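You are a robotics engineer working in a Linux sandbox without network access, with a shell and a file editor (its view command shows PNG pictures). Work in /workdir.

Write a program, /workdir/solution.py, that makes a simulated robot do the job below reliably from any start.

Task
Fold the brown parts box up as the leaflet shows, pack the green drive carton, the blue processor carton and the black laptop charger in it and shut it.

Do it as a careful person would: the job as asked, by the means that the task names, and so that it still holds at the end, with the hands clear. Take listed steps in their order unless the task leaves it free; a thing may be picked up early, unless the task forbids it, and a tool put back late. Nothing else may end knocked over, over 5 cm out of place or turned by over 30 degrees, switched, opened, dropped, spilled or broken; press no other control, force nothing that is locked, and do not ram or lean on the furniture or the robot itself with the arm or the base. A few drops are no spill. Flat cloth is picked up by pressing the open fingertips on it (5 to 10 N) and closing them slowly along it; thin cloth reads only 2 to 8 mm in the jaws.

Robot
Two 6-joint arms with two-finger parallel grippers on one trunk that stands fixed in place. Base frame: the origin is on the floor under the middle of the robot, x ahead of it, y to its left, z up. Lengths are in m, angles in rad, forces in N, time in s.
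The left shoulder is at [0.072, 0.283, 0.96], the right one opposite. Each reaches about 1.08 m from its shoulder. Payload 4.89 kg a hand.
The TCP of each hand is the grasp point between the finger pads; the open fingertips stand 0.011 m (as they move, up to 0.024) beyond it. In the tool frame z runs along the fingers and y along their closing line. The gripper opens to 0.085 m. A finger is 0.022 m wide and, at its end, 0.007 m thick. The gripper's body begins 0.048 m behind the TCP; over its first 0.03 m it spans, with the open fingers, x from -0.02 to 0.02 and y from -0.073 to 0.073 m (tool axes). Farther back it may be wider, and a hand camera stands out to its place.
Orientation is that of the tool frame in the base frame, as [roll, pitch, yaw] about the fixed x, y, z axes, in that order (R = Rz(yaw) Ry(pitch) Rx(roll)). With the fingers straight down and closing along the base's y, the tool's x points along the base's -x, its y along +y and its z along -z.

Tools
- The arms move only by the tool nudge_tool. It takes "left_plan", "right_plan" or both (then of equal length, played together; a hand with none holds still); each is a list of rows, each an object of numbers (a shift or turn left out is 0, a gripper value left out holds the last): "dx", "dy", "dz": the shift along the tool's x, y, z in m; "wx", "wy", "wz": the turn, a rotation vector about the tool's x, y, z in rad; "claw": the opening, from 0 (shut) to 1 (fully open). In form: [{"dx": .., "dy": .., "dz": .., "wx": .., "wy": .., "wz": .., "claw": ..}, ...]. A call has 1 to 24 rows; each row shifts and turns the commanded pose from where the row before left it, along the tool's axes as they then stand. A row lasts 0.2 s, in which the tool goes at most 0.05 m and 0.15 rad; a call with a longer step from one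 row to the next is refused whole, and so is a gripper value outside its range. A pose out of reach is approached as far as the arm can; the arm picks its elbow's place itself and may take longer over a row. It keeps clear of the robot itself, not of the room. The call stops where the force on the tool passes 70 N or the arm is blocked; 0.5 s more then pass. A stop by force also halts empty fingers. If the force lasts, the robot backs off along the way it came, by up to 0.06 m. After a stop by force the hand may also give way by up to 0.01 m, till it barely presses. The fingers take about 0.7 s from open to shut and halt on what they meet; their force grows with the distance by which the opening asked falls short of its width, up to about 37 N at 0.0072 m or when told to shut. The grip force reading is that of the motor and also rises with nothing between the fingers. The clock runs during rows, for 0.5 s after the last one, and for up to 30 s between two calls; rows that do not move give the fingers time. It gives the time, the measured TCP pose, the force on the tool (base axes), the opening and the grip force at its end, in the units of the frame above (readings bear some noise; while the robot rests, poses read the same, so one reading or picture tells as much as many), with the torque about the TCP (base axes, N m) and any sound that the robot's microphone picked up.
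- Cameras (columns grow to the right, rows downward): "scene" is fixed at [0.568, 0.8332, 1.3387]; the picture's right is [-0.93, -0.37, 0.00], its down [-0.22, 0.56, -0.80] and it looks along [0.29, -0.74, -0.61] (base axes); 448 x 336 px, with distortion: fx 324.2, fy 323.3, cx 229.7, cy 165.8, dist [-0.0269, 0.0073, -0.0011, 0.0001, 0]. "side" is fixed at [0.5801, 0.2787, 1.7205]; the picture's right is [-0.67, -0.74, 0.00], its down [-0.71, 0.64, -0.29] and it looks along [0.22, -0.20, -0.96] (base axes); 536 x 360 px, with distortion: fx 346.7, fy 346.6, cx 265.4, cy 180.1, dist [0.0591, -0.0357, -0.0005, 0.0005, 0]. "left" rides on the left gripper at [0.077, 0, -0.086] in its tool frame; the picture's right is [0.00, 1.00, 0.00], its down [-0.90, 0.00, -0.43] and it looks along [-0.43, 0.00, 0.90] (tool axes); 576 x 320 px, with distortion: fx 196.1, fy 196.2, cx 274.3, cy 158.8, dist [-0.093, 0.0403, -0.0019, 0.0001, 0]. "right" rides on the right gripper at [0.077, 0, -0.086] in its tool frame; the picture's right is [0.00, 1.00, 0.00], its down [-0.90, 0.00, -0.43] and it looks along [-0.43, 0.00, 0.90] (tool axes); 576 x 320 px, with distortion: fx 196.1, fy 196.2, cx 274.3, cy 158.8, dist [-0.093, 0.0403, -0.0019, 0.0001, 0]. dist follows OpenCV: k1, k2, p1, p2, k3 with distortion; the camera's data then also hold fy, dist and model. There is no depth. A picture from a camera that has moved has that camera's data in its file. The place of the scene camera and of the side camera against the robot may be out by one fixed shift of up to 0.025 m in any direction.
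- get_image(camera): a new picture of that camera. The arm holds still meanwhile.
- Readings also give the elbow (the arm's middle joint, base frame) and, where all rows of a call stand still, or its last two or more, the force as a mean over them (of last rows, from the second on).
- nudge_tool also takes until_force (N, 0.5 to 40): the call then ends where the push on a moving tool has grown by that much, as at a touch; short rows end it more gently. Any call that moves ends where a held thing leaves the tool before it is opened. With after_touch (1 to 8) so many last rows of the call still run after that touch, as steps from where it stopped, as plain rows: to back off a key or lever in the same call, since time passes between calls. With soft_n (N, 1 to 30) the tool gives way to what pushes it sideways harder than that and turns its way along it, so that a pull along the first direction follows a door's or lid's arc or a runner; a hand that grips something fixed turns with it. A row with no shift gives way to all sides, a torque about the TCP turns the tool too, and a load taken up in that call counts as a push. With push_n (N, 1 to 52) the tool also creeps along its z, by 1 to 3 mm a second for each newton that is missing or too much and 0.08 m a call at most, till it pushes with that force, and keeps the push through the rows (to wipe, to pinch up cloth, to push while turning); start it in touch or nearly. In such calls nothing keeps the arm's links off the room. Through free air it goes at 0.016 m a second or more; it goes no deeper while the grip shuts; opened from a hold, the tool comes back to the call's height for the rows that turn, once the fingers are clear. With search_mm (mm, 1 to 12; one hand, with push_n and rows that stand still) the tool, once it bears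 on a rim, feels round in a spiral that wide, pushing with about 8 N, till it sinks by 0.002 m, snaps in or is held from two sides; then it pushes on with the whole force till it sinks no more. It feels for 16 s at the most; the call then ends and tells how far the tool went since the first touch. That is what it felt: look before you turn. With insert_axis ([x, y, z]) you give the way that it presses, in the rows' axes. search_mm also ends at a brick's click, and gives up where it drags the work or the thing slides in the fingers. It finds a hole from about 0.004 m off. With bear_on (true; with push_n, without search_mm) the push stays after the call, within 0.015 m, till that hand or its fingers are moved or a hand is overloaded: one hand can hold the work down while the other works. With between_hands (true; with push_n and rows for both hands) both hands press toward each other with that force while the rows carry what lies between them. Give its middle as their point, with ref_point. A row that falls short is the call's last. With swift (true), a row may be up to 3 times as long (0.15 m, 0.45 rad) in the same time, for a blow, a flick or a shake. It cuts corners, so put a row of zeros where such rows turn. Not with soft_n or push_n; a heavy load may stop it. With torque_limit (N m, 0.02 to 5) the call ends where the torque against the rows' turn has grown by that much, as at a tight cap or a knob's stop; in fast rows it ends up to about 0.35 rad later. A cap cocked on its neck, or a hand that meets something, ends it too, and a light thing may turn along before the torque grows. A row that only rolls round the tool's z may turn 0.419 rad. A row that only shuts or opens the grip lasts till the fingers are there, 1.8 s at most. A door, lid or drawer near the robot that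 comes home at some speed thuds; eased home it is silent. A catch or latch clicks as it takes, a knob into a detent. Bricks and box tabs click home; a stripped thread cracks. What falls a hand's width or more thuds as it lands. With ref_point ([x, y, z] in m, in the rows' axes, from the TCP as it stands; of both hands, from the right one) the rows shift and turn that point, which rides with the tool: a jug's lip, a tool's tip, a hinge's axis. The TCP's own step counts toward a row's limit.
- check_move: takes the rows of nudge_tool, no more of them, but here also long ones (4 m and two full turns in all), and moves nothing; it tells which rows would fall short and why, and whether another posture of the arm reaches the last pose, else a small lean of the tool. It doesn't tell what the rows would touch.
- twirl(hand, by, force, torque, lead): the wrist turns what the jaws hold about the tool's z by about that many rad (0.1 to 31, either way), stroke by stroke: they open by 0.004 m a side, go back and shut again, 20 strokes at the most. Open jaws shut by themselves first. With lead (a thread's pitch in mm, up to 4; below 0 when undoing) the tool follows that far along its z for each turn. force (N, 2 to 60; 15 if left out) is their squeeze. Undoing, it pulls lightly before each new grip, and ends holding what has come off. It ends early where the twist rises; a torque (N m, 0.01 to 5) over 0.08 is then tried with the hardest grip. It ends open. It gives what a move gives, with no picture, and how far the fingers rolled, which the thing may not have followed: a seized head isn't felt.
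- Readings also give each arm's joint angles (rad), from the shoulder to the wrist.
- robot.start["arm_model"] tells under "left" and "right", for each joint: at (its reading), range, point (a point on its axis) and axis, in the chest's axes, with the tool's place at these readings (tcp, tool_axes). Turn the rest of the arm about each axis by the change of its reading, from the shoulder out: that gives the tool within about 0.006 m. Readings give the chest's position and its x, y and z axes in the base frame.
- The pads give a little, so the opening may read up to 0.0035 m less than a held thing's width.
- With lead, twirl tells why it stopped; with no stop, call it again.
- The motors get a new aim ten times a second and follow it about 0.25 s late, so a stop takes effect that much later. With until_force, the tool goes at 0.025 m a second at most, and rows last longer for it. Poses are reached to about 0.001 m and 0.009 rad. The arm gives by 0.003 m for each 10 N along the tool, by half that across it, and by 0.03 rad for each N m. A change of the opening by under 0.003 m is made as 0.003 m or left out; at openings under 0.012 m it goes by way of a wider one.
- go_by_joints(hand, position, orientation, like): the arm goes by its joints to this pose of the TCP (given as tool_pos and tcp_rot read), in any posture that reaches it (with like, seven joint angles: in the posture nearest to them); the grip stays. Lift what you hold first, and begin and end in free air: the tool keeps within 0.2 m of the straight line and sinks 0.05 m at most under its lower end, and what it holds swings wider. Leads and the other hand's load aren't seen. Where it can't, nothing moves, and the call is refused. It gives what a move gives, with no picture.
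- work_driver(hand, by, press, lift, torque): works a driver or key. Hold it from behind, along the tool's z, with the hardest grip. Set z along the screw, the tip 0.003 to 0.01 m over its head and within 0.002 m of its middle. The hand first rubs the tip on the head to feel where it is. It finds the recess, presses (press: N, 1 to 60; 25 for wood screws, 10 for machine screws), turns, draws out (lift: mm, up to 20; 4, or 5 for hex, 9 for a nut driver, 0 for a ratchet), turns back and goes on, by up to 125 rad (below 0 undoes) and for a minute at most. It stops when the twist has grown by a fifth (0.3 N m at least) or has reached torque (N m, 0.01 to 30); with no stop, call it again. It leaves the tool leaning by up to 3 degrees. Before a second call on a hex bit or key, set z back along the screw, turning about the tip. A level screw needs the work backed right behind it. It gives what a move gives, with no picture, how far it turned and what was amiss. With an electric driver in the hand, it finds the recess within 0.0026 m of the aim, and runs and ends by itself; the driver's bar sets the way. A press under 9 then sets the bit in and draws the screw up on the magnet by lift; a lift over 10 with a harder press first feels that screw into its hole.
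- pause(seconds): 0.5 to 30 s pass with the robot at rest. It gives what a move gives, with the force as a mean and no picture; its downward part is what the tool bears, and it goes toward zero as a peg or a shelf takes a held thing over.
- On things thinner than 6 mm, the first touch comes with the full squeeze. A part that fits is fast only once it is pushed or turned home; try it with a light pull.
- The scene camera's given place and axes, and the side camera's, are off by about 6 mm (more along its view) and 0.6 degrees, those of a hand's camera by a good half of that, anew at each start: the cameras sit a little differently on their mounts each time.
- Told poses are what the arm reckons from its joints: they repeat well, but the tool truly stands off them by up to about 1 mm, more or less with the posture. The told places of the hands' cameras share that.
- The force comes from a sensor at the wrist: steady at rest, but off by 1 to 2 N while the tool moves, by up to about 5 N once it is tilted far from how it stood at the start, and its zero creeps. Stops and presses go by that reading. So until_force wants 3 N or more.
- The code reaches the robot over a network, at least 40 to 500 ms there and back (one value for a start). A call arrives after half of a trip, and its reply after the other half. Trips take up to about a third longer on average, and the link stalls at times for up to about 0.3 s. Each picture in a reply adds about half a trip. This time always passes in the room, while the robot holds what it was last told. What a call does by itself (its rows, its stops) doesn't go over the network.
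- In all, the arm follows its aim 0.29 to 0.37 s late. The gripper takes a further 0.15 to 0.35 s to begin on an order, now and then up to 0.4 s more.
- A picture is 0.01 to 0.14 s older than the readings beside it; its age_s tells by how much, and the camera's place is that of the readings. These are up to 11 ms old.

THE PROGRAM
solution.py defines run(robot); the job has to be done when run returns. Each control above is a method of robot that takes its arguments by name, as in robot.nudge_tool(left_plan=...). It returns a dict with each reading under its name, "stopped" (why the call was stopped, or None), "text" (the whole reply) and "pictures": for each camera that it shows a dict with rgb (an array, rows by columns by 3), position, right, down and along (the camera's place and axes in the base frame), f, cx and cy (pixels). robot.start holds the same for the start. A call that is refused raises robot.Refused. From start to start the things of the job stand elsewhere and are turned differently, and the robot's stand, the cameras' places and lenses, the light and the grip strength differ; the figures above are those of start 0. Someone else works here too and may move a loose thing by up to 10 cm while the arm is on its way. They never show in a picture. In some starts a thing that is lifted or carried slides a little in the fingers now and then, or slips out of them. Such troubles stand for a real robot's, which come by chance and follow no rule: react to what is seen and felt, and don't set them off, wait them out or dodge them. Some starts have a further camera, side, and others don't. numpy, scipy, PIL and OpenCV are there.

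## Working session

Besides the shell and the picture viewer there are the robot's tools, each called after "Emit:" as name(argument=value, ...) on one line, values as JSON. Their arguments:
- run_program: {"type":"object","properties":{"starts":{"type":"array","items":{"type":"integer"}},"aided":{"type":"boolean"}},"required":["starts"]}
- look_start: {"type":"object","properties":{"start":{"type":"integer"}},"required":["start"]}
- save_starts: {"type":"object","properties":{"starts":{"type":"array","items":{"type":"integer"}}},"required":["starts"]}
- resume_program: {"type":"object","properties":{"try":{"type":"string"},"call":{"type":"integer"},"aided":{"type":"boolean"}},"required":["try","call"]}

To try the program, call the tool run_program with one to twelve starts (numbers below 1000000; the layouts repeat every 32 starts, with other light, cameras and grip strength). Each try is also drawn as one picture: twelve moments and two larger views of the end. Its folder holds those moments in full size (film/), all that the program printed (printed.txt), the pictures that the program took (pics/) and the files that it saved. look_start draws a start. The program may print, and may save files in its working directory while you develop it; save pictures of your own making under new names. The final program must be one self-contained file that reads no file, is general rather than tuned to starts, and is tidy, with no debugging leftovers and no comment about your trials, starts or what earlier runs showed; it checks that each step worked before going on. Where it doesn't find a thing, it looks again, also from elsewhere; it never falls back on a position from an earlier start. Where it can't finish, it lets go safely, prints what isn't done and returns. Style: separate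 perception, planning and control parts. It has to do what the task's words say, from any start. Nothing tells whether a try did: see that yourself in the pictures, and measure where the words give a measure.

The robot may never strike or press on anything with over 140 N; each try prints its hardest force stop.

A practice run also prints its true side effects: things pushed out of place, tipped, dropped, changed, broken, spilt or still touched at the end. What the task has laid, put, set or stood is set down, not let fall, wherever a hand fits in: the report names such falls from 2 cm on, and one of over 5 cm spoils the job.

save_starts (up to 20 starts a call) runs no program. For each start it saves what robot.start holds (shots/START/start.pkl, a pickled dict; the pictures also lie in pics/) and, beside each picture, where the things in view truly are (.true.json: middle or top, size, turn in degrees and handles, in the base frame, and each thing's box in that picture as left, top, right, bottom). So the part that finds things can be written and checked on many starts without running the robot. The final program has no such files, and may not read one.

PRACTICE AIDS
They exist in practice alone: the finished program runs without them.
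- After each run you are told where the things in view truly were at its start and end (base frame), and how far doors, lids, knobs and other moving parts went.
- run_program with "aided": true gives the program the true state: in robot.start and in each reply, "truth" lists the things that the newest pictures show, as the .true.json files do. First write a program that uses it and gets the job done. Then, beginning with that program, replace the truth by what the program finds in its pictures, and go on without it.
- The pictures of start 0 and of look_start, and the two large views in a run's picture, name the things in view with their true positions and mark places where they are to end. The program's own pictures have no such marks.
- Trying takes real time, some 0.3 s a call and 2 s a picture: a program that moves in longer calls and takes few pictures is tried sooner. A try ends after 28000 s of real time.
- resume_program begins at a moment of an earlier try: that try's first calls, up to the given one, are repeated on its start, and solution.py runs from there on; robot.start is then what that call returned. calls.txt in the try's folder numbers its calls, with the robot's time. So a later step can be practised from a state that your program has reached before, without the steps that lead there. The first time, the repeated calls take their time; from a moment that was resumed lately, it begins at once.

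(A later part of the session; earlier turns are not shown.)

```bash
cd /workdir && cat dev/src/1_shapes.py dev/src/2_*.py
```

```text
"""Fold the parts box, pack the two cartons and the charger in it and shut it.

The file has five parts: shapes, perception, planning, control and the job.
Lengths are in mm, angles in degrees and forces in N, except at the robot's interface.

The box's frame lies on the bench under the middle of its floor, with y toward the lid.
The bench's frame lies at its near right corner, with x away from the robot.
"""
import itertools
import re
from collections import namedtuple
from contextlib import suppress
from functools import partial

import cv2
import numpy as np
from scipy.optimize import least_squares
from scipy.spatial.transform import Rotation

# ======================================================================================
# Shapes
# ======================================================================================

X, Y, UP = np.eye(3)


class Setback(Exception):
    """A step did not work out."""


def about(axis, angle):
    return Rotation.from_rotvec(np.radians(angle) * np.asarray(axis, float)).as_matrix()


def wrap(angle, period=360.0):
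    return (angle + period / 2) % period - period / 2


def spoke(out, angle):
    """The level direction `out`, raised by `angle`."""
    return np.cos(np.radians(angle)) * out + np.sin(np.radians(angle)) * UP


def rectangle(x0, x1, y0, y1):
    return [(x0, y0), (x1, y0), (x1, y1), (x0, y1)]


def along_outline(corners, spacing):
    """Evenly spread points (z = 0) on a polygon's edges, and the edges' directions there."""
    corners = np.c_[np.array(corners, float), np.zeros(len(corners))]
    points, directions = [], []
    for start, end in zip(corners, np.roll(corners, -1, axis=0)):
        length = np.linalg.norm(end - start)
        count = int(np.ceil(length / spacing))
        points.append(start + np.outer((np.arange(count) + 0.5) / count, end - start))
        directions.append(np.tile((end - start) / length, (count, 1)))
    return np.vstack(points), np.vstack(directions)


def tip_reach(gap):
    """How far the fingertips stand beyond the TCP: they swing back as they open."""
    return np.sqrt(57.5 ** 2 - (gap / 2 - 5.6) ** 2) - 33.5


class Frame(namedtuple('Frame', 'x y z yaw')):
    """A level frame, given in the robot's base frame."""

    @property
    def origin(self):
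        return np.array(self[:3])

    @property
    def turn(self):
        return about(UP, self.yaw)

    def world(self, points):
        return np.asarray(points, float) @ self.turn.T + self.origin

    def local(self, points):
        return (np.asarray(points, float) - self.origin) @ self.turn

    def child(self, x, y, yaw=0.0, z=0.0):
        """The frame that lies at this place in this frame."""
        return Frame(*self.world([x, y, z]), self.yaw + yaw)

    def place_of(self, other):
        """x, y and yaw of another frame in this one."""
        return np.append(self.local(other.origin)[:2], wrap(other.yaw - self.yaw))


BASE = Frame(0.0, 0.0, 0.0, 0.0)

# The blank. Hinges lie in the middle of the card's thickness.
CARD = 3.0
HALF_WIDTH, HALF_DEPTH, WALL = 91.5, 76.5, 51.0
EAR_HINGE, WALL_TOP, LID, LID_HALF_WIDTH, TUCK = 73.1, 7.0, 143.0, 87.0, 42.0
LID_HINGE = HALF_DEPTH + WALL
FLAP_HINGE = LID_HINGE + LID
NEAR, FAR = -1, 1

Panel = namedtuple('Panel', 'parent hinge out corners')


def make_panels():
    def across(parent, hinge, end, half_width, end_half_width):
        corners = [(-half_width, hinge), (half_width, hinge), (end_half_width, end), (-end_half_width, end)]
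        return Panel(parent, hinge * Y, np.sign(hinge) * Y, corners)

    roll = LID_HINGE + WALL_TOP
    panels = {
        'floor': Panel(None, HALF_DEPTH * Y, -Y, rectangle(-HALF_WIDTH, HALF_WIDTH, -HALF_DEPTH, HALF_DEPTH)),
        'front': across('floor', -HALF_DEPTH, -LID_HINGE, HALF_WIDTH, HALF_WIDTH),
        'top': across('front', -LID_HINGE, -roll, 88.5, 88.5),
        'inner': across('top', -roll, -184.0, 88.5, 86.0),
        'back': across('floor', HALF_DEPTH, LID_HINGE, HALF_WIDTH, HALF_WIDTH),
        'lid': across('back', LID_HINGE, FLAP_HINGE, LID_HALF_WIDTH, LID_HALF_WIDTH),
        'flap': across('lid', FLAP_HINGE, FLAP_HINGE + TUCK, 82.0, 71.0),
    }
    wing = [(87, 133), (100, 140), (115, 157), (129, 181), (129, 248), (87, 264)]
    for name, side in (('near', NEAR), ('far', FAR)):
        def mirrored(corners):
            return [(side * x, y) for x, y in corners]

        wall = rectangle(HALF_WIDTH, HALF_WIDTH + WALL, -EAR_HINGE, EAR_HINGE)
        panels[name + ' side'] = Panel('floor', side * HALF_WIDTH * X, side * X, mirrored(wall))
        panels[name + ' wing'] = Panel('lid', side * LID_HALF_WIDTH * X, side * X, mirrored(wing))
        panels[name + ' tab'] = Panel('inner', -184.0 * Y, -Y, mirrored(rectangle(33, 67, -187, -184)))
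        for place, end, tip in (('front', -1, 133.0), ('back', 1, 131.0)):
            ear = [(94.5, EAR_HINGE), (141, EAR_HINGE), (141, tip - 20), (131, tip), (94.5, tip)]
            panels[f'{name} {place} ear'] = Panel(name + ' side', end * EAR_HINGE * Y, end * Y,
                                                  mirrored([(x, end * y) for x, y in ear]))
    return panels


PANELS = make_panels()
BLANK_MIDDLE = 63.0


def folded(name, bends, points):
    """Where points of a panel of the flat blank are once the hinges are bent by `bends`.

    A bend of the floor tips the whole box over the floor's back edge.
    """
    while name:
        panel = PANELS[name]
        if bends.get(name):
            pivot = panel.hinge + CARD / 2 * UP
            points = (points - pivot) @ about(np.cross(panel.out, UP), bends[name]).T + pivot
        name = panel.parent
    return points


def slab(corners, height):
    """The corners of a polygon that is drawn up to a height."""
    return np.array([(x, y, z) for z in (0.0, height) for x, y in corners], float)


class Thing(namedtuple('Thing', 'name colour length width height rounding grip squeeze grip_height berth')):
    """A thing to pack. It is gripped over its `grip` side, which then lies along the box's x."""

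    @property
    def corners(self):
        return rectangle(-self.length / 2, self.length / 2, -self.width / 2, self.width / 2)

    @property
    def period(self):
        """The least turn that leaves its shape as it was."""
        return 90.0 if self.length == self.width else 180.0

    @property
    def grip_yaw(self):
        """The hand's yaw in the thing's frame."""
        return 0.0 if self.grip == self.width else 90.0


THINGS = (
    Thing('green drive carton', 'green', 100.0, 40.0, 18.0, 0.0, 40.0, 2.5, 6.0, (-42.0, 2.0)),
    Thing('blue processor carton', 'blue', 55.0, 55.0, 20.0, 0.0, 55.0, 2.5, 7.0, (28.0, 33.0)),
    Thing('black laptop charger', 'black', 72.0, 44.0, 26.0, 2.2, 72.0, 6.0, 11.0, (28.0, -28.0)),
)


# ======================================================================================
# Perception
# ======================================================================================

BENCH_HEIGHT = 740.0        # first guess; the height is then felt with the fingertips
CELL = 4.0                  # of the plan view
CARD_BLUE_TO_RED = 0.66     # of card, against the bench's white
MOUNT_SPREAD = np.array([3.0] * 3 + [np.radians(0.4)] * 3)
SPRINGY = ('floor', 'near side', 'far side', 'front', 'back', 'lid', 'near wing', 'far wing')

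# Edge points of the box that were found in a view: the panel and flat place of each,
# where it was seen, the edge's normal in the picture and how much it counts.
Marks = namedtuple('Marks', 'view panel flat seen normal weight')
BoxFit = namedtuple('BoxFit', 'frame bends marks')


def sample(image, pixels):
    pixels = np.asarray(pixels, np.float32)
    flat = pixels.reshape(-1, pixels.shape[-2], 2)
    values = cv2.remap(image, flat, None, cv2.INTER_LINEAR, borderMode=cv2.BORDER_CONSTANT)
    return values.reshape(pixels.shape[:-1] + image.shape[2:])


def draw_hulls(shape, point_sets, scale=1.0):
    """A mask of the convex hulls of sets of pixels."""
    mask = np.zeros((int(shape[0] * scale), int(shape[1] * scale)), np.uint8)
    for pixels in point_sets:
        pixels = np.clip((pixels + 0.5) * scale - 0.5, -8000, 8000)
        cv2.fillConvexPoly(mask, cv2.convexHull(np.int32(np.round(pixels * 16))), 1, shift=4)
    return mask


def disc(radius):
    return cv2.getStructuringElement(cv2.MORPH_ELLIPSE, (2 * radius + 1, 2 * radius + 1))


class View:
    """A hand camera's picture. `mount` is how far that camera sits off its told place."""

    def __init__(self, picture, mount, tcp, turn, gap):
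        self.picture, self.mount = picture, mount
        self.place = 1000 * np.array(picture['position'])
        self.axes = np.array([picture['right'], picture['down'], picture['along']], float)
        rgb = np.asarray(picture['rgb'], np.float32) + 4
        self.shape = rgb.shape[:2]
        self.free = 1 - np.float32(cv2.dilate(self.hand_mask(tcp, turn, gap), disc(4)))
        self.free[:2] = self.free[-2:] = self.free[:, :2] = self.free[:, -2:] = 0
        self.rgb = rgb / self.bench_white(rgb)
        self.uncard = self.rgb[..., 2] - CARD_BLUE_TO_RED * self.rgb[..., 0]
        red, green, blue = np.moveaxis(np.log(cv2.GaussianBlur(self.rgb, (0, 0), 0.7)), -1, 0)
        bright, warm, leafy = (red + green + blue) / 3, red - blue, green - (red + blue) / 2
        self.colours = {
            'bench': (bright > -0.36) & (warm > -0.13) & (warm < 0.2) & (abs(leafy) < 0.07),
            'card': (warm > 0.27) & (bright > -1.3) & (leafy < 0.16),
            'green': (green - red > 0.17) & (green - blue > 0.07) & (bright > -2.4),
            'blue': (warm < -0.22) & (blue - green > 0.03) & (bright > -2.4),
            'glare': (warm < -0.08) & (bright > -1.2),
        }
        self.bright = bright
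        self.card_signs = np.where(self.colours['card'], 1, np.float32(bright < -1.05) - 1) * self.free

    def hand_mask(self, tcp, turn, gap):
        half, end = gap / 2, tip_reach(gap)
        parts = [itertools.product((-38, 38), (-26, 26), (-90, -58))]
        for side in (-1, 1):
            tip = [*itertools.product((-11, 11), side * (half + np.array([0, 7])), (end,))]
            joint = [*itertools.product((-14, 14), side * (half + np.array([0, 24])), (end - 40,))]
            inner = [*itertools.product((-19, 19), side * (half + np.array([0, 12])), (end - 48,))]
            knuckle = [*itertools.product((-20, 20), side * np.array([5, 74]), (-66,))]
            parts += [tip + joint, joint + inner + knuckle]
        return draw_hulls(self.shape, [self.project(tcp + np.array(list(part)) @ turn.T) for part in parts])

    def bench_white(self, rgb):
        """The colour of the bench top: that of the brightest wide patch at the bench's height."""
        x, y = np.meshgrid(np.arange(540.0, 980.0, 6), np.arange(-360.0, 700.0, 6))
        pixels = self.project(np.dstack([x, y, np.full_like(x, BENCH_HEIGHT)]))
        colours = sample(cv2.blur(rgb, (5, 5)), pixels)[sample(self.free, pixels) > 0.99]
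        if len(colours) < 100:
            colours = rgb.reshape(-1, 3)
        return np.median(colours[colours[:, 2] >= np.percentile(colours[:, 2], 88)], axis=0)

    def project(self, points, mount=None):
        mount = self.mount if mount is None else mount
        local = (points - self.place) @ self.axes.T - mount[:3]
        local = local @ Rotation.from_rotvec(mount[3:]).as_matrix()
        depth = np.maximum(local[..., 2], 1.0)
        x, y = np.clip(local[..., 0] / depth, -3, 3), np.clip(local[..., 1] / depth, -3, 3)
        lens = self.picture
        k1, k2, p1, p2, k3 = lens.get('dist', (0.0,) * 5)
        r2 = x * x + y * y
        radial = 1 + r2 * (k1 + r2 * (k2 + r2 * k3))
        u = x * radial + 2 * p1 * x * y + p2 * (r2 + 2 * x * x)
        v = y * radial + 2 * p2 * x * y + p1 * (r2 + 2 * y * y)
        return np.stack([lens['f'] * u + lens['cx'], lens.get('fy', lens['f']) * v + lens['cy']], -1)

    def shows(self, colour, points):
        """For each point: 1 where it has this colour, -1 where it has not, 0 where it isn't in view."""
        pixels = self.project(points)
        return (2 * sample(np.float32(self.colours[colour]), pixels) - 1) * (sample(self.free, pixels) > 0.99)

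    def normals(self, points, directions):
        """The pixels of points on edges, and the edges' normals in the picture."""
        pixels = self.project(points)
        along = self.project(points + directions) - pixels
        along /= np.maximum(np.linalg.norm(along, axis=1, keepdims=True), 1e-9)
        return pixels, along[:, ::-1] * [1, -1]

    def find_steps(self, signal, pixels, normals, reach):
        """Searches along each normal for where `signal` steps up.

        Gives the pixel, the step's height (0 where there is none) and the level below it.
        """
        spans = np.arange(-reach - 3, reach + 3.1, 0.5)
        lines = pixels[:, None] + spans[:, None] * normals[:, None]
        aside = normals[:, None, ::-1] * [1, -1]
        profile = np.mean([sample(signal, lines + k * aside) for k in (-1.5, 0, 1.5)], axis=0)
        windows = np.lib.stride_tricks.sliding_window_view(profile, 13, axis=1)
        free = np.lib.stride_tricks.sliding_window_view(sample(self.free, lines), 13, axis=1).min(2) > 0.99
        slope = (windows[..., 7:10].mean(2) - windows[..., 3:6].mean(2)) * free
        rows, best = np.arange(len(pixels)), np.argmax(slope * (1 - 0.4 * abs(spans[6:-6]) / reach), axis=1)
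        window = windows[rows, best]
        low, high = window[:, :3].mean(1), window[:, -3:].mean(1)
        height = np.where(free[rows, best], np.maximum(high - low, 0), 0)
        share = np.clip((window[:, 2:-2] - low[:, None]) / np.maximum(height, 1e-3)[:, None], 0, 1)
        offset = spans[6:-6][best] + 0.5 * (4.5 - share.sum(1))
        return pixels + offset[:, None] * normals, height, low


def plan_grid(frame, x_span, y_span, z=0.0):
    x, y = np.meshgrid(np.arange(*x_span, CELL), np.arange(*y_span, CELL), indexing='ij')
    return frame.world(np.dstack([x, y, np.full_like(x, z)]))


def match_shape(evidence, polygons, yaws):
    """The best match of a flat shape in a plan view: share of the full score, row, column, yaw."""
    half = int(max(np.linalg.norm(corners, axis=1).max() for corners in polygons) / CELL) + 5
    padded = np.pad(np.float32(evidence), half)
    best = (-np.inf, 0, 0, 0.0)
    for yaw in yaws:
        turned = [(np.array(corners) @ about(UP, yaw)[:2, :2].T)[:, ::-1] / CELL + half for corners in polygons]
        shape = draw_hulls((2 * half + 1,) * 2, turned)
        kernel = 2 * np.float32(shape) - cv2.dilate(shape, disc(3))
        score = cv2.matchTemplate(padded, kernel, cv2.TM_CCORR) / abs(kernel).sum()
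        row, column = np.unravel_index(np.argmax(score), score.shape)
        best = max(best, (score[row, column], row, column, yaw))
    return best


def find_bench(views, height):
    """The frame of the bench's near right corner."""
    def first_rise(grid, axis):
        blue = np.concatenate([np.where(view.shows('card', grid) < -0.9, sample(view.rgb[..., 2], view.project(grid)), 0)
                               for view in views], axis=1 - axis)
        lines = [line[line > 0] for line in np.moveaxis(blue, axis, 0)]
        profile = [np.percentile(line, 70) if len(line) > 12 else np.nan for line in lines]
        windows = np.lib.stride_tricks.sliding_window_view(profile, 8)
        rise = np.nan_to_num((windows[:, 5:].mean(1) - windows[:, :3].mean(1)) * (windows[:, 5:].mean(1) > 0.7))
        if rise.max() < 0.12:
            raise Setback("the bench's edges aren't in view")
        return np.take(grid, np.argmax(rise) + 4, axis)[0, axis] - CELL / 2

    level = Frame(0.0, 0.0, height, 0.0)
    near = first_rise(plan_grid(level, (440, 760), (-150, 600)), 0)
    right = first_rise(plan_grid(level, (near + 8, near + 160), (-480, 20)), 1)
    return fit_bench(views, Frame(near, right, height, 0.0))


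def fit_bench(views, bench):
    near = np.outer(np.arange(20.0, 800.0, 8), Y)
    right = np.outer(np.arange(20.0, 320.0, 8), X)
    edge = np.vstack([near, right])
    inward = np.vstack([np.tile(X, (len(near), 1)), np.tile(Y, (len(right), 1))])
    for reach in (8, 3):
        found = []
        for view in views:
            points = bench.world(edge)
            pixels, normals = view.normals(points, np.cross(inward, UP) @ bench.turn.T)
            normals *= np.sign(np.sum((view.project(bench.world(edge + inward)) - pixels) * normals, 1))[:, None]
            seen, height, low = view.find_steps(view.rgb[..., 2], pixels, normals, reach)
            from_above = (bench.local(view.place) - edge) * inward @ np.ones(3) > 0
            keep = (height > 0.12) & (low + height > 0.65)
            found.append((view, edge[keep], seen[keep], normals[keep], np.where(from_above, 1.0, 0.3)[keep]))

        def misfit(step):
            return np.concatenate([weight * np.sum((view.project(bench.child(*step).world(points)) - seen) * normals, 1)
                                   for view, points, seen, normals, weight in found] + [step / 100])

        bench = bench.child(*least_squares(misfit, np.zeros(3), loss='cauchy', f_scale=0.5).x)
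    return bench


def find_blank(views, bench):
    """The flat blank, wherever it lies on the bench."""
    grid = plan_grid(bench, (-120, 520), (-40, 900), CARD)
    evidence = np.clip(sum(view.shows('card', grid) for view in views), -1, 1) * (bench.local(grid)[..., 0] > 0)
    polygons = [np.array(panel.corners) - [0, BLANK_MIDDLE] for panel in PANELS.values()]
    score, row, column, yaw = match_shape(evidence, polygons, np.arange(0.0, 360.0, 3))
    if score < 0.45:
        raise Setback("the flat box isn't in view")
    middle = Frame(*grid[row, column, :2], bench.z, bench.yaw + yaw)
    return fit_box(views, middle.child(0, -BLANK_MIDDLE), {})


def box_hulls(view, frame, bends, names=PANELS):
    return [view.project(frame.world(folded(name, bends, slab(PANELS[name].corners, CARD)))) for name in names]


def mark_outline(view, frame, bends, reach):
    """Finds the box's outline in a view, near where it is expected."""
    names, flats, points, directions, hulls = [], [], [], [], []
    for name, panel in PANELS.items():
        edge, along = along_outline(panel.corners, 5.0)
        flat, along = np.vstack([edge, edge + CARD * UP]), np.vstack([along, along])
        placed = frame.world(folded(name, bends, flat))
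        names += [name] * len(flat)
        flats.append(flat)
        points.append(placed)
        directions.append(frame.world(folded(name, bends, flat + along)) - placed)
        hulls.append(view.project(placed))
    hulls = [np.vstack(pair) for pair in zip(hulls, box_hulls(view, frame, bends))]
    pixels, normals = view.normals(np.vstack(points), np.vstack(directions))
    mask = np.float32(draw_hulls(view.shape, hulls, 4))

    def covered(offset):
        return sample(mask, (pixels + offset * normals + 0.5) * 4 - 0.5) > 0.5

    normals *= np.where(covered(0.5), -1, 1)[:, None]
    outer = covered(-0.5) & covered(-2.5) & ~covered(0.5) & ~covered(2) & ~covered(4)
    outer &= sample(view.free, pixels) > 0.99
    if not outer.any():
        return Marks(view, np.array([], str), np.zeros((0, 3)), np.zeros((0, 2)), np.zeros((0, 2)), np.zeros(0))
    seen, height, low = view.find_steps(view.uncard, pixels[outer], normals[outer], reach)
    weight = np.where((height > 0.06) & (low < 0.09), np.minimum(height / 0.25, 1), 0)
    return Marks(view, np.array(names)[outer], np.vstack(flats)[outer], seen, normals[outer], weight)


def mark_errors(marks, frame, bends, mount=None):
    """By how many pixels the box, so placed and bent, misses each mark."""
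    points = marks.flat.copy()
    for name in set(marks.panel):
        points[marks.panel == name] = folded(name, bends, marks.flat[marks.panel == name])
    return np.sum((marks.view.project(frame.world(points), mount) - marks.seen) * marks.normal, 1)


def fit_box(views, frame, bends, loose=()):
    """Fits the box's place, and the bends of the `loose` hinges, to its outline in the views."""
    for reach in (10, 6, 3, 2):
        marks = [mark_outline(view, frame, bends, reach) for view in views]

        def state(step):
            return frame.child(*step[:3]), {**bends, **{name: bends[name] + by for name, by in zip(loose, step[3:])}}

        def misfit(step):
            return np.concatenate([each.weight * mark_errors(each, *state(step)) for each in marks] + [step / 30])

        frame, bends = state(least_squares(misfit, np.zeros(3 + len(loose)), loss='cauchy', f_scale=reach / 4,
                                           max_nfev=15).x)
    return BoxFit(frame, bends, marks)


def support(fit):
    """The share of the box's outline that is seen where the fit has it."""
    hits = np.concatenate([(each.weight > 0) & (abs(mark_errors(each, fit.frame, fit.bends)) < 1.3) for each in fit.marks])
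    return hits.sum() / max(len(hits), 60)


def card_cover(views, frame, bends):
    """By how many pixels the box's shape covers more card than anything else."""
    return sum(np.sum(view.card_signs[draw_hulls(view.shape, box_hulls(view, frame, bends)) > 0]) for view in views)


def climb(score, frame, steps):
    """Shifts and turns a frame, in ever smaller steps, as long as that raises its score."""
    for step in steps:
        for _ in range(8):
            moves = [np.zeros(3)] + [sign * axis for axis in np.diag(step) for sign in (-1, 1)]
            best = int(np.argmax([score(frame.child(*move)) for move in moves]))
            if best == 0:
                break
            frame = frame.child(*moves[best])
    return frame


def find_box(views, frame, bends):
    """The partly folded box, at or near this frame. Once its back wall is bent, it may lie tipped onto its lid."""
    shapes = [{**bends, 'floor': tilt} for tilt in {0, bends.get('back', 0)}]

    def best_fit(start):
        fits = [fit_box(views, start(shape), shape, [name for name in SPRINGY if shape.get(name)]) for shape in shapes]
        return max(fits, key=support)

    fit = best_fit(lambda shape: frame)
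    if support(fit) < 0.6:
        steps = np.outer([30, 12, 5], [1, 1, 0.35])
        fit = max(fit, best_fit(lambda shape: climb(partial(card_cover, views, bends=shape), frame, steps)), key=support)
    if support(fit) < 0.45:
        raise Setback("the box doesn't look as it should")
    return fit


def looks_bent(views, frame, bends, name):
    """Whether no much smaller bend of this hinge explains the views better."""
    scores = [card_cover(views, frame, {**bends, name: angle}) for angle in np.arange(bends[name] + 15, -8, -15)]
    return max(scores[:3]) > max(scores) - 60


def calibrate(groups, mounts):
    """Corrects the cameras' `mounts` from groups of views, each of the flat blank at rest in one place."""
    sides = list(mounts)
    frames = [frame for frame, _ in groups]
    for reach in (6, 3, 2):
        marks = [[mark_outline(view, frame, {}, reach) for view in views] for frame, (_, views) in zip(frames, groups)]

        def state(values):
            trial = {id(mounts[side]): values[6 * i:6 * i + 6] * MOUNT_SPREAD for i, side in enumerate(sides)}
            steps = values[6 * len(sides):].reshape(-1, 3)
            return trial, [frame.child(*step) for frame, step in zip(frames, steps)]

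        def misfit(values):
            trial, placed = state(values)
            return np.concatenate([each.weight * mark_errors(each, frame, {}, trial[id(each.view.mount)])
                                   for frame, group in zip(placed, marks) for each in group]
                                  + [values[:6 * len(sides)] / 2])

        start = np.concatenate([mounts[side] / MOUNT_SPREAD for side in sides] + [np.zeros(3 * len(frames))])
        trial, frames = state(least_squares(misfit, start, loss='soft_l1', f_scale=0.4, max_nfev=25).x)
        for mount in mounts.values():
            mount[:] = trial[id(mount)]
    return frames


def colour_evidence(view, colour, lettering):
    """For each pixel, from -1 to 1, whether it shows a carton of this colour. Print and glare on it count as well."""
    colours = view.colours
    mask = cv2.morphologyEx(np.uint8(colours[colour]), cv2.MORPH_CLOSE, disc(lettering))
    patches = cv2.findContours(mask, cv2.RETR_EXTERNAL, cv2.CHAIN_APPROX_SIMPLE)[0]
    mask = draw_hulls(view.shape, [np.float32(patch[:, 0]) for patch in patches])
    rest = np.where(colours['bench'] | colours['card'], -1, -0.4)
    return [np.where(mask, 1, np.where(colours['glare'] & (colour == 'green'), 0.5, rest))]


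def dark_evidence(view, lettering):
    """The same for a black thing, once for each of several shades that its surroundings may lie in."""
    bright = cv2.morphologyEx(view.bright, cv2.MORPH_OPEN, disc(lettering))
    coloured = cv2.morphologyEx(np.uint8(view.colours['green'] | view.colours['blue']), cv2.MORPH_OPEN, disc(2))
    coloured = cv2.morphologyEx(coloured, cv2.MORPH_CLOSE, disc(lettering))
    return [np.where(coloured, -1, np.clip((level - bright) / 0.15, -1, 1)) for level in np.arange(-0.75, -2.1, -0.25)]


def find_thing(views, thing, area, x_span, y_span):
    """The frame of a thing that stands in this part of `area`, or None."""
    grid = plan_grid(area, x_span, y_span, thing.height * 0.75)
    yaws = np.arange(0.0, thing.period, 10)
    found = []
    for view in views:
        lettering = int(np.clip(8 * view.picture['f'] / (view.place[2] - area.z), 4, 12))
        pixels = view.project(grid)
        options = dark_evidence(view, lettering) if thing.colour == 'black' else colour_evidence(view, thing.colour, lettering)
        options = [np.float32(evidence * view.free) for evidence in options]
        (score, row, column, yaw), index = max((match_shape(sample(evidence, pixels), [thing.corners], yaws), index)
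                                               for index, evidence in enumerate(options))
        if score > 0.25:
            start = Frame(*grid[row, column, :2], area.z, area.yaw + yaw)
            found += [fit_thing(view, thing, evidence, start) for evidence in options[max(index - 1, 0):index + 2]]
    quality, frame = max(found, default=(0.0, None))
    return frame if quality > 0.6 else None


def fit_thing(view, thing, evidence, frame):
    """Moves a block until its outline covers the most evidence. Gives the fit's quality and the frame."""
    block = slab(thing.corners, thing.height)
    block -= thing.rounding * np.sign(block - block.mean(0))
    pixels = view.project(frame.world(block))
    corner = np.floor(pixels.min(0)) - 16
    width, height = np.int32(np.minimum(np.ptp(pixels, axis=0), 300) + 32)
    patch = np.dstack(np.meshgrid((np.arange(3 * width) - 1) / 3, (np.arange(3 * height) - 1) / 3)) + corner
    patch, free = sample(evidence, patch), sample(view.free, patch)

    def cover(trial):
        return draw_hulls((height, width), [view.project(trial.world(block)) - corner], 3)

    frame = climb(lambda trial: np.sum(patch * cover(trial)), frame, np.outer([4, 2, 1, 0.5], [1, 1, 1]))
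    inside = cover(frame)
    rim = cv2.dilate(inside, disc(12)) - inside
    filled = np.sum(patch * inside) / max(np.sum(free * inside), 0.7 * inside.sum(), 1)
    quality = filled - np.sum(np.maximum(patch, 0) * rim) / max(rim.sum(), 1)
    if thing.colour == 'black' and not shows_print(view, thing, frame):
        quality *= 0.72
    return quality, frame


def shows_print(view, thing, frame):
    """Whether a light line of print runs along the top, which tells a black thing from a shadow."""
    top = sample(view.bright, view.project(plan_grid(frame, (-16, 17), (-14, 15), thing.height)))
    return np.mean(top[:, 1:-1].max(1) - np.median(top, axis=1) > 0.3) > 0.6


class Clearance:
    """How far places on the bench are from whatever stands there, other than the blank."""

    X_SPAN, Y_SPAN = (-320, 520), (-120, 1000)

    def __init__(self, views, bench, blank, things):
        grid = plan_grid(bench, self.X_SPAN, self.Y_SPAN)
        places = bench.local(grid)
        free = np.any([view.shows('bench', grid) > 0.5 for view in views], axis=0) & (places[..., 1] > 0)
        free |= places[..., 0] < 2 * CELL
        free |= cv2.dilate(self.footprint(bench, blank, [panel.corners for panel in PANELS.values()]), disc(2)) > 0
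        taken = cv2.morphologyEx(np.uint8(~free), cv2.MORPH_OPEN, disc(2))
        for thing, frame in things.items():
            taken |= self.footprint(bench, frame, [thing.corners])
        self.distance = CELL * (cv2.distanceTransform(1 - taken, cv2.DIST_L2, 5)
                                - cv2.distanceTransform(taken, cv2.DIST_L2, 5))

    def pixels(self, places):
        return (places[..., 1::-1] - [self.Y_SPAN[0], self.X_SPAN[0]]) / CELL

    def footprint(self, bench, frame, polygons):
        shape = (np.ptp(self.X_SPAN) / CELL, np.ptp(self.Y_SPAN) / CELL)
        return draw_hulls(shape, [self.pixels(bench.local(frame.world(slab(corners, 0)))) for corners in polygons])

    def at(self, places):
        """The clearance at places in the bench's frame; below 0 inside an obstacle."""
        return sample(self.distance, self.pixels(places))
```

```bash
cd /workdir && cat dev/src/3_*.py
```

```text
# ======================================================================================
# Planning
# ======================================================================================

FULL_GAP = 85.0
FLANK = 11.0                # half a finger's width
CAMERA = np.array([77.0, 0.0, -86.0])
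SHELF = (215.0, -25.0)      # the shelf fills what lies beyond this x and right of this y of the bench
OVERHANG_PLACE = 58.0       # the box's middle from the bench's edge: its near side then hangs over
DRAG_LAG = 7.0              # by how far a dragging fingertip trails its aim
CARRY_HEIGHT = 72.0         # of a carried thing's underside, which clears the walls
# What the fingers keep off in the box's frame: the tray, widened for their knuckles, and the open lid.
TRAY_OBSTACLES = (rectangle(-108, 108, -94, 90), rectangle(-150, 150, 50, 240))

Grasp = namedtuple('Grasp', 'frame gap')
# The stretch that an arm has to spare, its wrist's angles, and balls (middle, radius) round its links.
Posture = namedtuple('Posture', 'spare pitch roll balls')


class Way(namedtuple('Way', 'tip turn gap asked', defaults=(0.0, None))):
    """A waypoint: the point between the fingertips' ends at the opening `gap`, and the hand's attitude.

    `asked` is the opening asked of the fingers, where that is another.
    """

    def moved(self, by):
        return self._replace(tip=np.add(self.tip, by))

    def at_height(self, z):
        return self._replace(tip=np.append(self.tip[:2], z))

    def drawn_back(self, by):
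        return self.moved(-by * self.turn[:, 2])

    def asking(self, opening):
        return self._replace(asked=opening)


def attitude(yaw=0.0, lean=0.0, toward=0.0):
    """Fingers down, turned by `yaw`; the hand's back then leans toward the bearing `toward`.

    At yaw 0 the camera is on the robot's side and the fingers close along y.
    """
    return about(about(UP, toward) @ Y, lean) @ about(UP, yaw) @ np.diag([-1.0, 1.0, -1.0])


def tool_pose(frame, way):
    turn = frame.turn @ way.turn
    return frame.world(way.tip) - tip_reach(way.gap) * turn[:, 2], turn


class Arm:
    """Where an arm's links go, and how its wrist is bent, for a pose of its tool."""

    def __init__(self, model, chest):
        points = 1000 * (np.array(model['point']) + chest)
        across, roll = np.array(model['axis'][1]), np.array(model['axis'][6])
        self.shoulder = points[0]
        self.offset = (points[5] - points[0]) @ across
        self.upper = np.linalg.norm(np.cross(points[3] - points[1], across))
        self.fore = np.linalg.norm(np.cross(points[4] - points[3], across))
        self.wrist = np.linalg.norm(np.cross(points[6] - points[5], roll))
        self.hand = abs((1000 * (np.array(model['tcp']) + chest) - points[5]) @ roll)
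        self.most_pitch, self.most_roll = np.degrees([model['range'][4][1], model['range'][6][1]])

    def posture(self, tcp, turn):
        middle = tcp - self.hand * turn[:, 2]
        reach = middle - self.shoulder
        bearing = np.arctan2(reach[1], reach[0]) - np.arcsin(self.offset / np.hypot(*reach[:2]))
        ahead, across = np.array([[np.cos(bearing), np.sin(bearing), 0], [-np.sin(bearing), np.cos(bearing), 0]])
        back = np.cross(across, turn[:, 2])
        back /= np.linalg.norm(back)
        fore_end = middle + self.wrist * back - self.offset * across
        span = fore_end - self.shoulder
        length = np.linalg.norm(span)
        slope = np.arctan2(span[2], span @ ahead) - np.arccos(
            min((self.fore ** 2 + length ** 2 - self.upper ** 2) / (2 * self.fore * length), 1))
        pitch = 90 + np.degrees(np.arctan2(-back[2], -back @ ahead) - slope)
        roll = np.degrees(np.arctan2(-back @ turn[:, 1], back @ turn[:, 0]))
        balls = [(fore_end, 72), (middle + self.wrist * back, 60), (middle, 60), (tcp + turn @ CAMERA, 32),
                 (tcp - 120 * turn[:, 2], 45)] + [(tcp + turn @ [0, side * 60, -62], 22) for side in (-1, 1)]
        balls += [(fore_end - share * span, 50) for share in (0.08, 0.16, 0.24)]
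        return Posture(self.upper + self.fore - length, pitch, roll, balls)

    def leeway(self, bench, frame, ways):
        """How far the arm stays from its limits and from the shelf at the worst of these waypoints."""
        margins = []
        for way in ways:
            posture = self.posture(*tool_pose(frame, way))
            margins += [posture.spare - 3, 3 * (self.most_pitch - posture.pitch), self.most_roll - 10 - abs(posture.roll)]
            for middle, radius in posture.balls:
                x, y, _ = bench.local(middle)
                margins.append(np.hypot(max(SHELF[0] - x, 0), max(y - SHELF[1], 0)) - radius - 10)
        return min(margins)

    def halfway(self, first, last):
        """The pose between two others by which the wrist doesn't roll against its stop."""
        tcp = (first[0] + last[0]) / 2
        turn = first[1] @ Rotation.from_rotvec(Rotation.from_matrix(first[1].T @ last[1]).as_rotvec() / 2).as_matrix()
        roll = (self.posture(*first[:2]).roll + self.posture(*last[:2]).roll) / 2
        if abs(wrap(roll - self.posture(tcp, turn).roll)) > 90:
            axis = first[1][:, 2] + last[1][:, 2]
            axis /= np.linalg.norm(axis)
            turn = Rotation.align_vectors([axis], [first[1][:, 2]])[0].as_matrix() @ first[1]
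            turn = turn @ about(UP, roll - self.posture(tcp, turn).roll)
        return tcp, turn, last[2]


def outline_of(polygons, spacing=14.0):
    return np.vstack([along_outline(corners, spacing)[0] for corners in polygons])[:, :2]


def placed(points, places):
    """Flat points, moved to each of the places (x, y, yaw)."""
    places = np.asarray(places, float)
    turned = (points[:, 0] + 1j * points[:, 1]) * np.exp(1j * np.radians(places[..., 2:]))
    return np.stack([turned.real, turned.imag], -1) + places[..., None, :2]


def choose_place(clearance, bench, polygons, wanted_y):
    """A place at the bench's edge where this outline is free, near the base frame's `wanted_y`."""
    places = np.array([(OVERHANG_PLACE, y, 0.0) for y in np.arange(200.0, 600.0, 2)])
    rings = [np.mean(corners, axis=0) * (1 - share) + np.array(corners) * share
             for corners in polygons for share in (1.0, 0.7, 0.4, 0.1)]
    room = clearance.at(placed(outline_of(rings), places)).min(1)
    best = np.argmax(np.minimum(room, 22) - 0.03 * abs(places[:, 1] + bench.y - wanted_y))
    if room[best] < -8:
        raise Setback("there is no room for the box at the bench's edge")
    return places[best]


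def folding_place(clearance, bench):
    """Where the flat blank is folded, with room for the fingers beside it."""
    fingers = rectangle(-180, 180, -135, 135)
    return choose_place(clearance, bench, [panel.corners for panel in PANELS.values()] + [fingers], 160.0)


def packing_place(clearance, bench):
    """Where the tray gets its lid and is packed, with room for the fingers at both ends."""
    return choose_place(clearance, bench, [rectangle(-100, 100, -112, 340), rectangle(-165, 165, 190, 270)], 110.0)


def plan_slide(clearance, start, goal):
    """Places (x, y, yaw) by which the blank slides from start to goal past the obstacles, in short turns."""
    def shifted(places, by):
        return np.concatenate([placed(np.array([[0.0, by]]), places)[..., 0, :], places[..., 2:]], -1)

    start, goal = shifted(np.array(start), BLANK_MIDDLE), shifted(np.array(goal), BLANK_MIDDLE)
    goal[2] = start[2] + wrap(goal[2] - start[2])
    outline = outline_of([panel.corners for name, panel in PANELS.items() if name != 'floor'], 25.0) - [0, BLANK_MIDDLE]
    weights = np.array([1.0, 1.0, 2.5])

    def cost(routes):
        legs = np.diff(routes, axis=1)
        places = routes[:, :-1, None] + legs[:, :, None] * np.linspace(0.02, 0.98, 14)[:, None]
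        points = placed(outline, places)
        room = clearance.at(points.reshape(-1, len(outline), 2)).min(1).reshape(places.shape[:3])
        room = np.minimum(room, places[..., 0] - 30)
        length = np.linalg.norm(legs * weights, axis=2)
        return np.sum(length * np.mean(1 + (np.maximum(20 - room, 0) / 6) ** 3, axis=2), axis=1)

    random = np.random.default_rng(0)
    route = np.linspace(start, goal, 4)
    for spread in (70, 50, 35, 25, 15, 10):
        routes = np.tile(route, (300, 1, 1))
        routes[1:, 1:3] += random.normal(size=(299, 2, 3)) * [spread, spread, spread * (0.1 + abs(goal - start)[2] / 200)]
        route = routes[np.argmin(cost(routes))]
    if np.hypot(*(goal - start)[:2]) < 25 and abs(goal - start)[2] > 2:
        route[1:3, 0] += 25         # it turns more readily while it slides
    stops = [start]
    for corner in route[1:]:
        pieces = int(abs(corner - stops[-1])[2] // 30) + 1
        stops += list(np.linspace(stops[-1], corner, pieces + 1)[1:])
    return shifted(np.array(stops), -BLANK_MIDDLE)


def finger_spots(places, sign):
    """Points of the blank to the left (1) or right (-1) of its middle that stay on the bench at all these places.

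    The farthest from the middle come first, as they turn the blank best.
    """
    yaw = np.mean([places[0][2], places[-1][2]])
    polygons = [np.float32(panel.corners) for panel in PANELS.values()]
    ring = np.array([spoke(X, angle)[[0, 2]] for angle in range(0, 360, 45)]) * 22
    for radius, aside in itertools.product((175, 160, 140, 115, 100, 85), (0, 15, -15, 30, -30)):
        point = np.array([0, BLANK_MIDDLE]) + placed(np.array([[0, sign * radius]]), [0, 0, aside - yaw])[0]
        on_card = all(any(cv2.pointPolygonTest(corners, tuple(map(float, point + offset)), False) >= 0
                          for corners in polygons) for offset in ring)
        if on_card and placed(point[None], places)[:, 0, 0].min() > 25:
            yield point


def plan_drag(arms, bench, stops):
    """Waypoints in the bench's frame for the two fingertips that take the blank through the stops."""
    places = np.vstack([np.linspace(start, end, 5)[:-1] for start, end in zip(stops, stops[1:])] + [stops[-1]])

    def best_path(side, sign, leans):
        options = []
        for point in itertools.islice(finger_spots(places, sign), 12):
            track = placed(point[None], places)[:, 0]
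            last_leg = track[-1] - track[-2]
            track = np.vstack([track, track[-1] + DRAG_LAG * last_leg / max(np.linalg.norm(last_leg), 0.5)])
            for lean in leans:
                path = [Way(np.append(spot, 0), attitude(0, *lean)) for spot in track]
                options.append((arms[side].leeway(bench, bench, path), path))
                if options[-1][0] > 15:
                    return path
        leeway, path = max(options, key=lambda option: option[0], default=(-1, None))
        if leeway < 0:
            raise Setback(f'there is no room for the {side} hand on the blank')
        return path

    return {'left': best_path('left', 1, [(15, 90)]),
            'right': best_path('right', -1, [(15, -90), (0, 0), (15, -150), (30, -150), (40, -170)])}


def room_for(points, obstacles):
    """The least distance from the points to the obstacles, each a frame and a rectangle in it."""
    gaps = [np.inf]
    for frame, corners in obstacles:
        low, high = np.min(corners, axis=0), np.max(corners, axis=0)
        beyond = np.maximum(low - frame.local(points)[:, :2], frame.local(points)[:, :2] - high)
        gaps.append(np.min(np.linalg.norm(np.maximum(beyond, 0), axis=1) + np.minimum(beyond.max(1), 0)))
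    return min(gaps)


def in_tray(box, frame):
    x, y, _ = box.local(frame.origin)
    return abs(x) < HALF_WIDTH and abs(y) < HALF_DEPTH


def lies_inside(thing, box, frame):
    """Whether the thing is in the tray, clear of where the lid's wings and flap go."""
    x, y, _ = box.local(frame.world(slab(thing.corners, 0))).T
    return abs(x).max() < 83 and y.min() > -60 and y.max() < 74


def holding(thing):
    """The hand with the thing between its fingers, in the frame of a grasp."""
    return Way(thing.grip_height * UP, attitude(), thing.grip, thing.grip - thing.squeeze)


def plan_grasp(arm, bench, thing, frame, obstacles, margin=0.0):
    """The best upright grasp of the thing, or None."""
    options = []
    for yaw in thing.grip_yaw + np.arange(0.0, 360.0, thing.period):
        hand = frame.child(0, 0, yaw)
        for gap in np.minimum(thing.grip + np.array([20.0, 11.0]), FULL_GAP):
            ways = [Way([0, 0, z], attitude(), gap) for z in (thing.grip_height, 85)]
            fingers = np.vstack([along_outline(rectangle(-FLANK, FLANK, side * gap / 2, side * (gap / 2 + 10)), 5.0)[0]
                                 for side in (-1, 1)])
            room = room_for(hand.world(fingers), obstacles)
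            if room > 3 + margin and arm.leeway(bench, hand, ways) > margin:
                options.append((min(room, 10) + gap / 4 - abs(wrap(hand.yaw - bench.yaw - 60)) / 60, Grasp(hand, gap)))
    return max(options, default=(0, None))[1]


def plan_fetch(arm, bench, box, thing, frame, obstacles):
    """Where a fingertip can draw the thing so that it can be grasped, and the hand's attitude; or None."""
    start = bench.place_of(frame)
    outline = along_outline(thing.corners, 10.0)[0]
    least = min(room_for(frame.world(outline), obstacles) - 1.0, 6.0)
    spots = np.array(list(itertools.product(np.arange(55.0, 330.0, 15), np.arange(60.0, 480.0, 15))))
    spots = spots[np.argsort(np.linalg.norm(spots - start[:2], axis=1))]
    for margin, spot in itertools.product((18.0, 6.0), spots):
        goal = bench.child(*spot, start[2])
        if box.local(goal.origin)[1] > 0 or room_for(goal.world(outline), obstacles) < margin:
            continue
        path = [bench.child(*place, start[2]) for place in np.linspace(start[:2], spot, 12)]
        if plan_grasp(arm, bench, thing, goal, obstacles, margin) is None:
            continue
        if room_for(np.vstack([stop.world(outline) for stop in path]), obstacles) < least:
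            continue
        for lean, toward in itertools.product((15, 25, 35, 45, 52), (180, 150, 210)):
            turn = attitude(-90, lean, toward)
            ways = [Way([*place, thing.height + z], turn) for place in (start[:2], spot) for z in (0, 70)]
            if arm.leeway(bench, bench, ways) > 8:
                return goal, turn
    return None


class Crease(namedtuple('Crease', 'name hinge out length turn over radius rest')):
    """Waypoints for a fingertip that bends a flat panel up and over its hinge.

    Card springs back, so the panel is pressed to the angle `over`, at `radius`, to `rest` at about a right angle.
    """

    def beside(self, z):
        return Way(self.hinge + self.out * (self.length + FLANK + 6) + z * UP, self.turn)

    def at_edge(self, angle, bite, z):
        return Way(self.hinge + FLANK * self.out + (self.length - bite) * spoke(self.out, angle) + z * UP, self.turn)

    def on_face(self, angle):
        return Way(self.hinge + FLANK * self.out + self.radius * spoke(self.out, angle)
                   + CARD / 2 * (UP + spoke(self.out, angle - 90)), self.turn)

    def bend_at(self, tip):
        run, rise = (tip - self.hinge) @ self.out - FLANK, tip[2] - CARD / 2
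        return np.degrees(np.arctan2(rise, run) + CARD / 2 / np.hypot(run, rise))


def side_crease(name, side):
    return Crease(name, side * HALF_WIDTH * X + 35 * Y, side * X, WALL, attitude(), 148, 40, 89)


def wing_crease(name, side):
    return Crease(name, side * LID_HALF_WIDTH * X + 230 * Y, side * X, TUCK, attitude(), 148, 33, 88)


def flap_crease():
    return Crease('flap', FLAP_HINGE * Y, Y, TUCK, attitude(-90), 136, 33, 81)


def ear_ways(side, end, turn):
    """The open fingers sweep an ear round till they straddle it and its side wall. Gives the way in and out."""
    gap, low = 42.0, 18.0

    def way(inward, outward, z=low):
        return Way(np.array([side * (HALF_WIDTH - inward), end * (EAR_HINGE + outward), z]), turn, gap)

    def sin_cos(angle):
        return np.sin(np.radians(angle)), np.cos(np.radians(angle))

    sweep = [way(44 * sin - 1.5 * cos - 12 - gap / 2, 44 * cos + 1.5 * sin + FLANK)
             for sin, cos in map(sin_cos, (-25, 0, 15, 30, 45, 60, 75, 90))]
    for radius, (sin, cos) in zip((33, 35, 38), map(sin_cos, (105, 120, 135))):
        sweep.append(way(radius * sin + 1 - gap / 2, radius * cos + 1.5 + FLANK))
    return [way(-80, 44, 80), way(-80, 44)] + sweep + [way(2.5, -22)], sweep[:5:-1] + [way(8, 30, 80)]


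LEVEL = about(Y, -83) @ attitude(-90)       # a little downward, or the wrist meets its stop


def front_grip(front, top, gap, x=-74.0):
    """The level hand, round the overhanging end of the inner wall, with the front wall and its top so bent."""
    inner = front + top + (4 if top else 0)
    point = (-HALF_DEPTH * Y + CARD / 2 * UP + WALL * spoke(-Y, front) + WALL_TOP * spoke(-Y, front + top)
             + 32 * spoke(-Y, inner))
    return Way(point + x * X - 0.8 * spoke(-Y, inner + 90), about(X, -inner) @ LEVEL, gap)


def roll_ways():
    """A fingertip stands the front wall up and rolls its upper half inward. Gives the way in and out."""
    top = -77 * Y + 52.5 * UP
    arc = [top + 38 * spoke(-Y, angle) + 1.5 * spoke(-Y, angle - 90) for angle in np.arange(105, 186, 8)]
    ahead = [(0, -165, 110), (0, -160, 72), (0, -135, 76), (0, -115, 84), (0, -95, 89), (0, -75, 90)]
    inward = ahead + arc + [(0, -38, 44), (0, -39, 40), (0, -40, 36)]
    outward = [(0, -38, 54), (0, -50, 75), (0, -80, 95), (0, -90, 120)]
    return [[Way(np.array(point) - 8 * Y, attitude()) for point in path] for path in (inward, outward)]


def pliers_way(slope):
    """One finger outside the front wall, the other on the inner wall, which slopes down by this angle."""
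    inner = -69.5 * Y + 52.5 * UP + 33 * spoke(Y, -slope) + 1.5 * spoke(Y, 90 - slope)
    lean = np.interp(slope, [-23, 0, 25, 50, 70, 90], [38, 28, 18, 9, 3, 0])
    gap = (inner[1] + 78) / np.cos(np.radians(lean))
    return Way(inner - gap / 2 * spoke(Y, lean), attitude(0, lean, -90), gap)


def front_pinch(lean=0.0, z=20.0):
    """The fingers shut on the doubled front wall."""
    return Way(np.array([0, -72, z]), attitude(0, lean, -90), 10.0, 0.0)


def tipped(way, tilt):
    """The waypoint, carried along as the box tips over its floor's back edge."""
    return way._replace(tip=folded('floor', {'floor': tilt}, way.tip), turn=about(-X, tilt) @ way.turn)


def back_hook(angle):
    """A slanting fingertip under the overhanging end of the back wall, which is raised by `angle`.

    It slants more as it goes, to stay under the lid's wing.
    """
    slant, radius, inward = np.interp(angle, [0, 80], [50, 66]), np.interp(angle, [0, 80], [26, 40]), 12.0
    point = HALF_DEPTH * Y + CARD / 2 * (UP + spoke(Y, angle - 90)) + radius * spoke(Y, angle) - HALF_WIDTH * X
    drop = inward / np.tan(np.radians(slant)) + FLANK / np.sin(np.radians(slant))
    return Way(point + [inward, 12, -drop], attitude(10, slant, 190))


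def lid_push(back, lid, radius, lean, depth=0.0):
    """A finger whose flank, `depth` above its tip, touches the lid's outside at `radius` from its hinge."""
    point = (HALF_DEPTH * Y + CARD / 2 * UP + WALL * spoke(Y, back) + radius * spoke(Y, back + lid)
             - CARD / 2 * spoke(Y, back + lid + 90))
    return Way(point + FLANK * spoke(Y, -lean) - depth * spoke(Y, 90 - lean), attitude(-90, lean, 90))


def flap_push(lid, flap, radius):
    """A finger whose corner touches the flap's outside at `radius` from its hinge."""
    lean = 30.0
    point = folded('flap', {'back': 90, 'lid': lid, 'flap': flap}, (FLAP_HINGE + radius) * Y)
    return Way(point - FLANK * spoke(Y, lean), attitude(90, lean, -90))


def shutting_ways():
    """The left finger's way till the wings are in; both fingers' ways till the flap is in; the left one's way home."""
    swing = [lid_push(*stop) for stop in (
        (15, 0, 141, 22, 18), (28, 2, 141, 26, 18), (38, 8, 142, 30, 16), (45, 13, 142, 30, 14), (55, 20, 142, 30, 10),
        (65, 22, 130, 30), (75, 26, 105, 28), (85, 34, 90, 25), (90, 45, 90, 20), (90, 55, 100, 18), (90, 62, 106, 16))]
    lower = [lid_push(90, lid, radius, 15) for lid, radius in ((62, 106), (69, 112), (74, 117), (78, 120))]
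    tuck = [flap_push(*stop) for stop in ((62, 111, 33), (69, 111, 30), (74, 108, 24), (78, 102, 17))]
    home = [lid_push(90, lid, radius, 15) for lid, radius in ((82, 122), (86, 124), (90, 125))]
    return swing, lower, tuck, home
```

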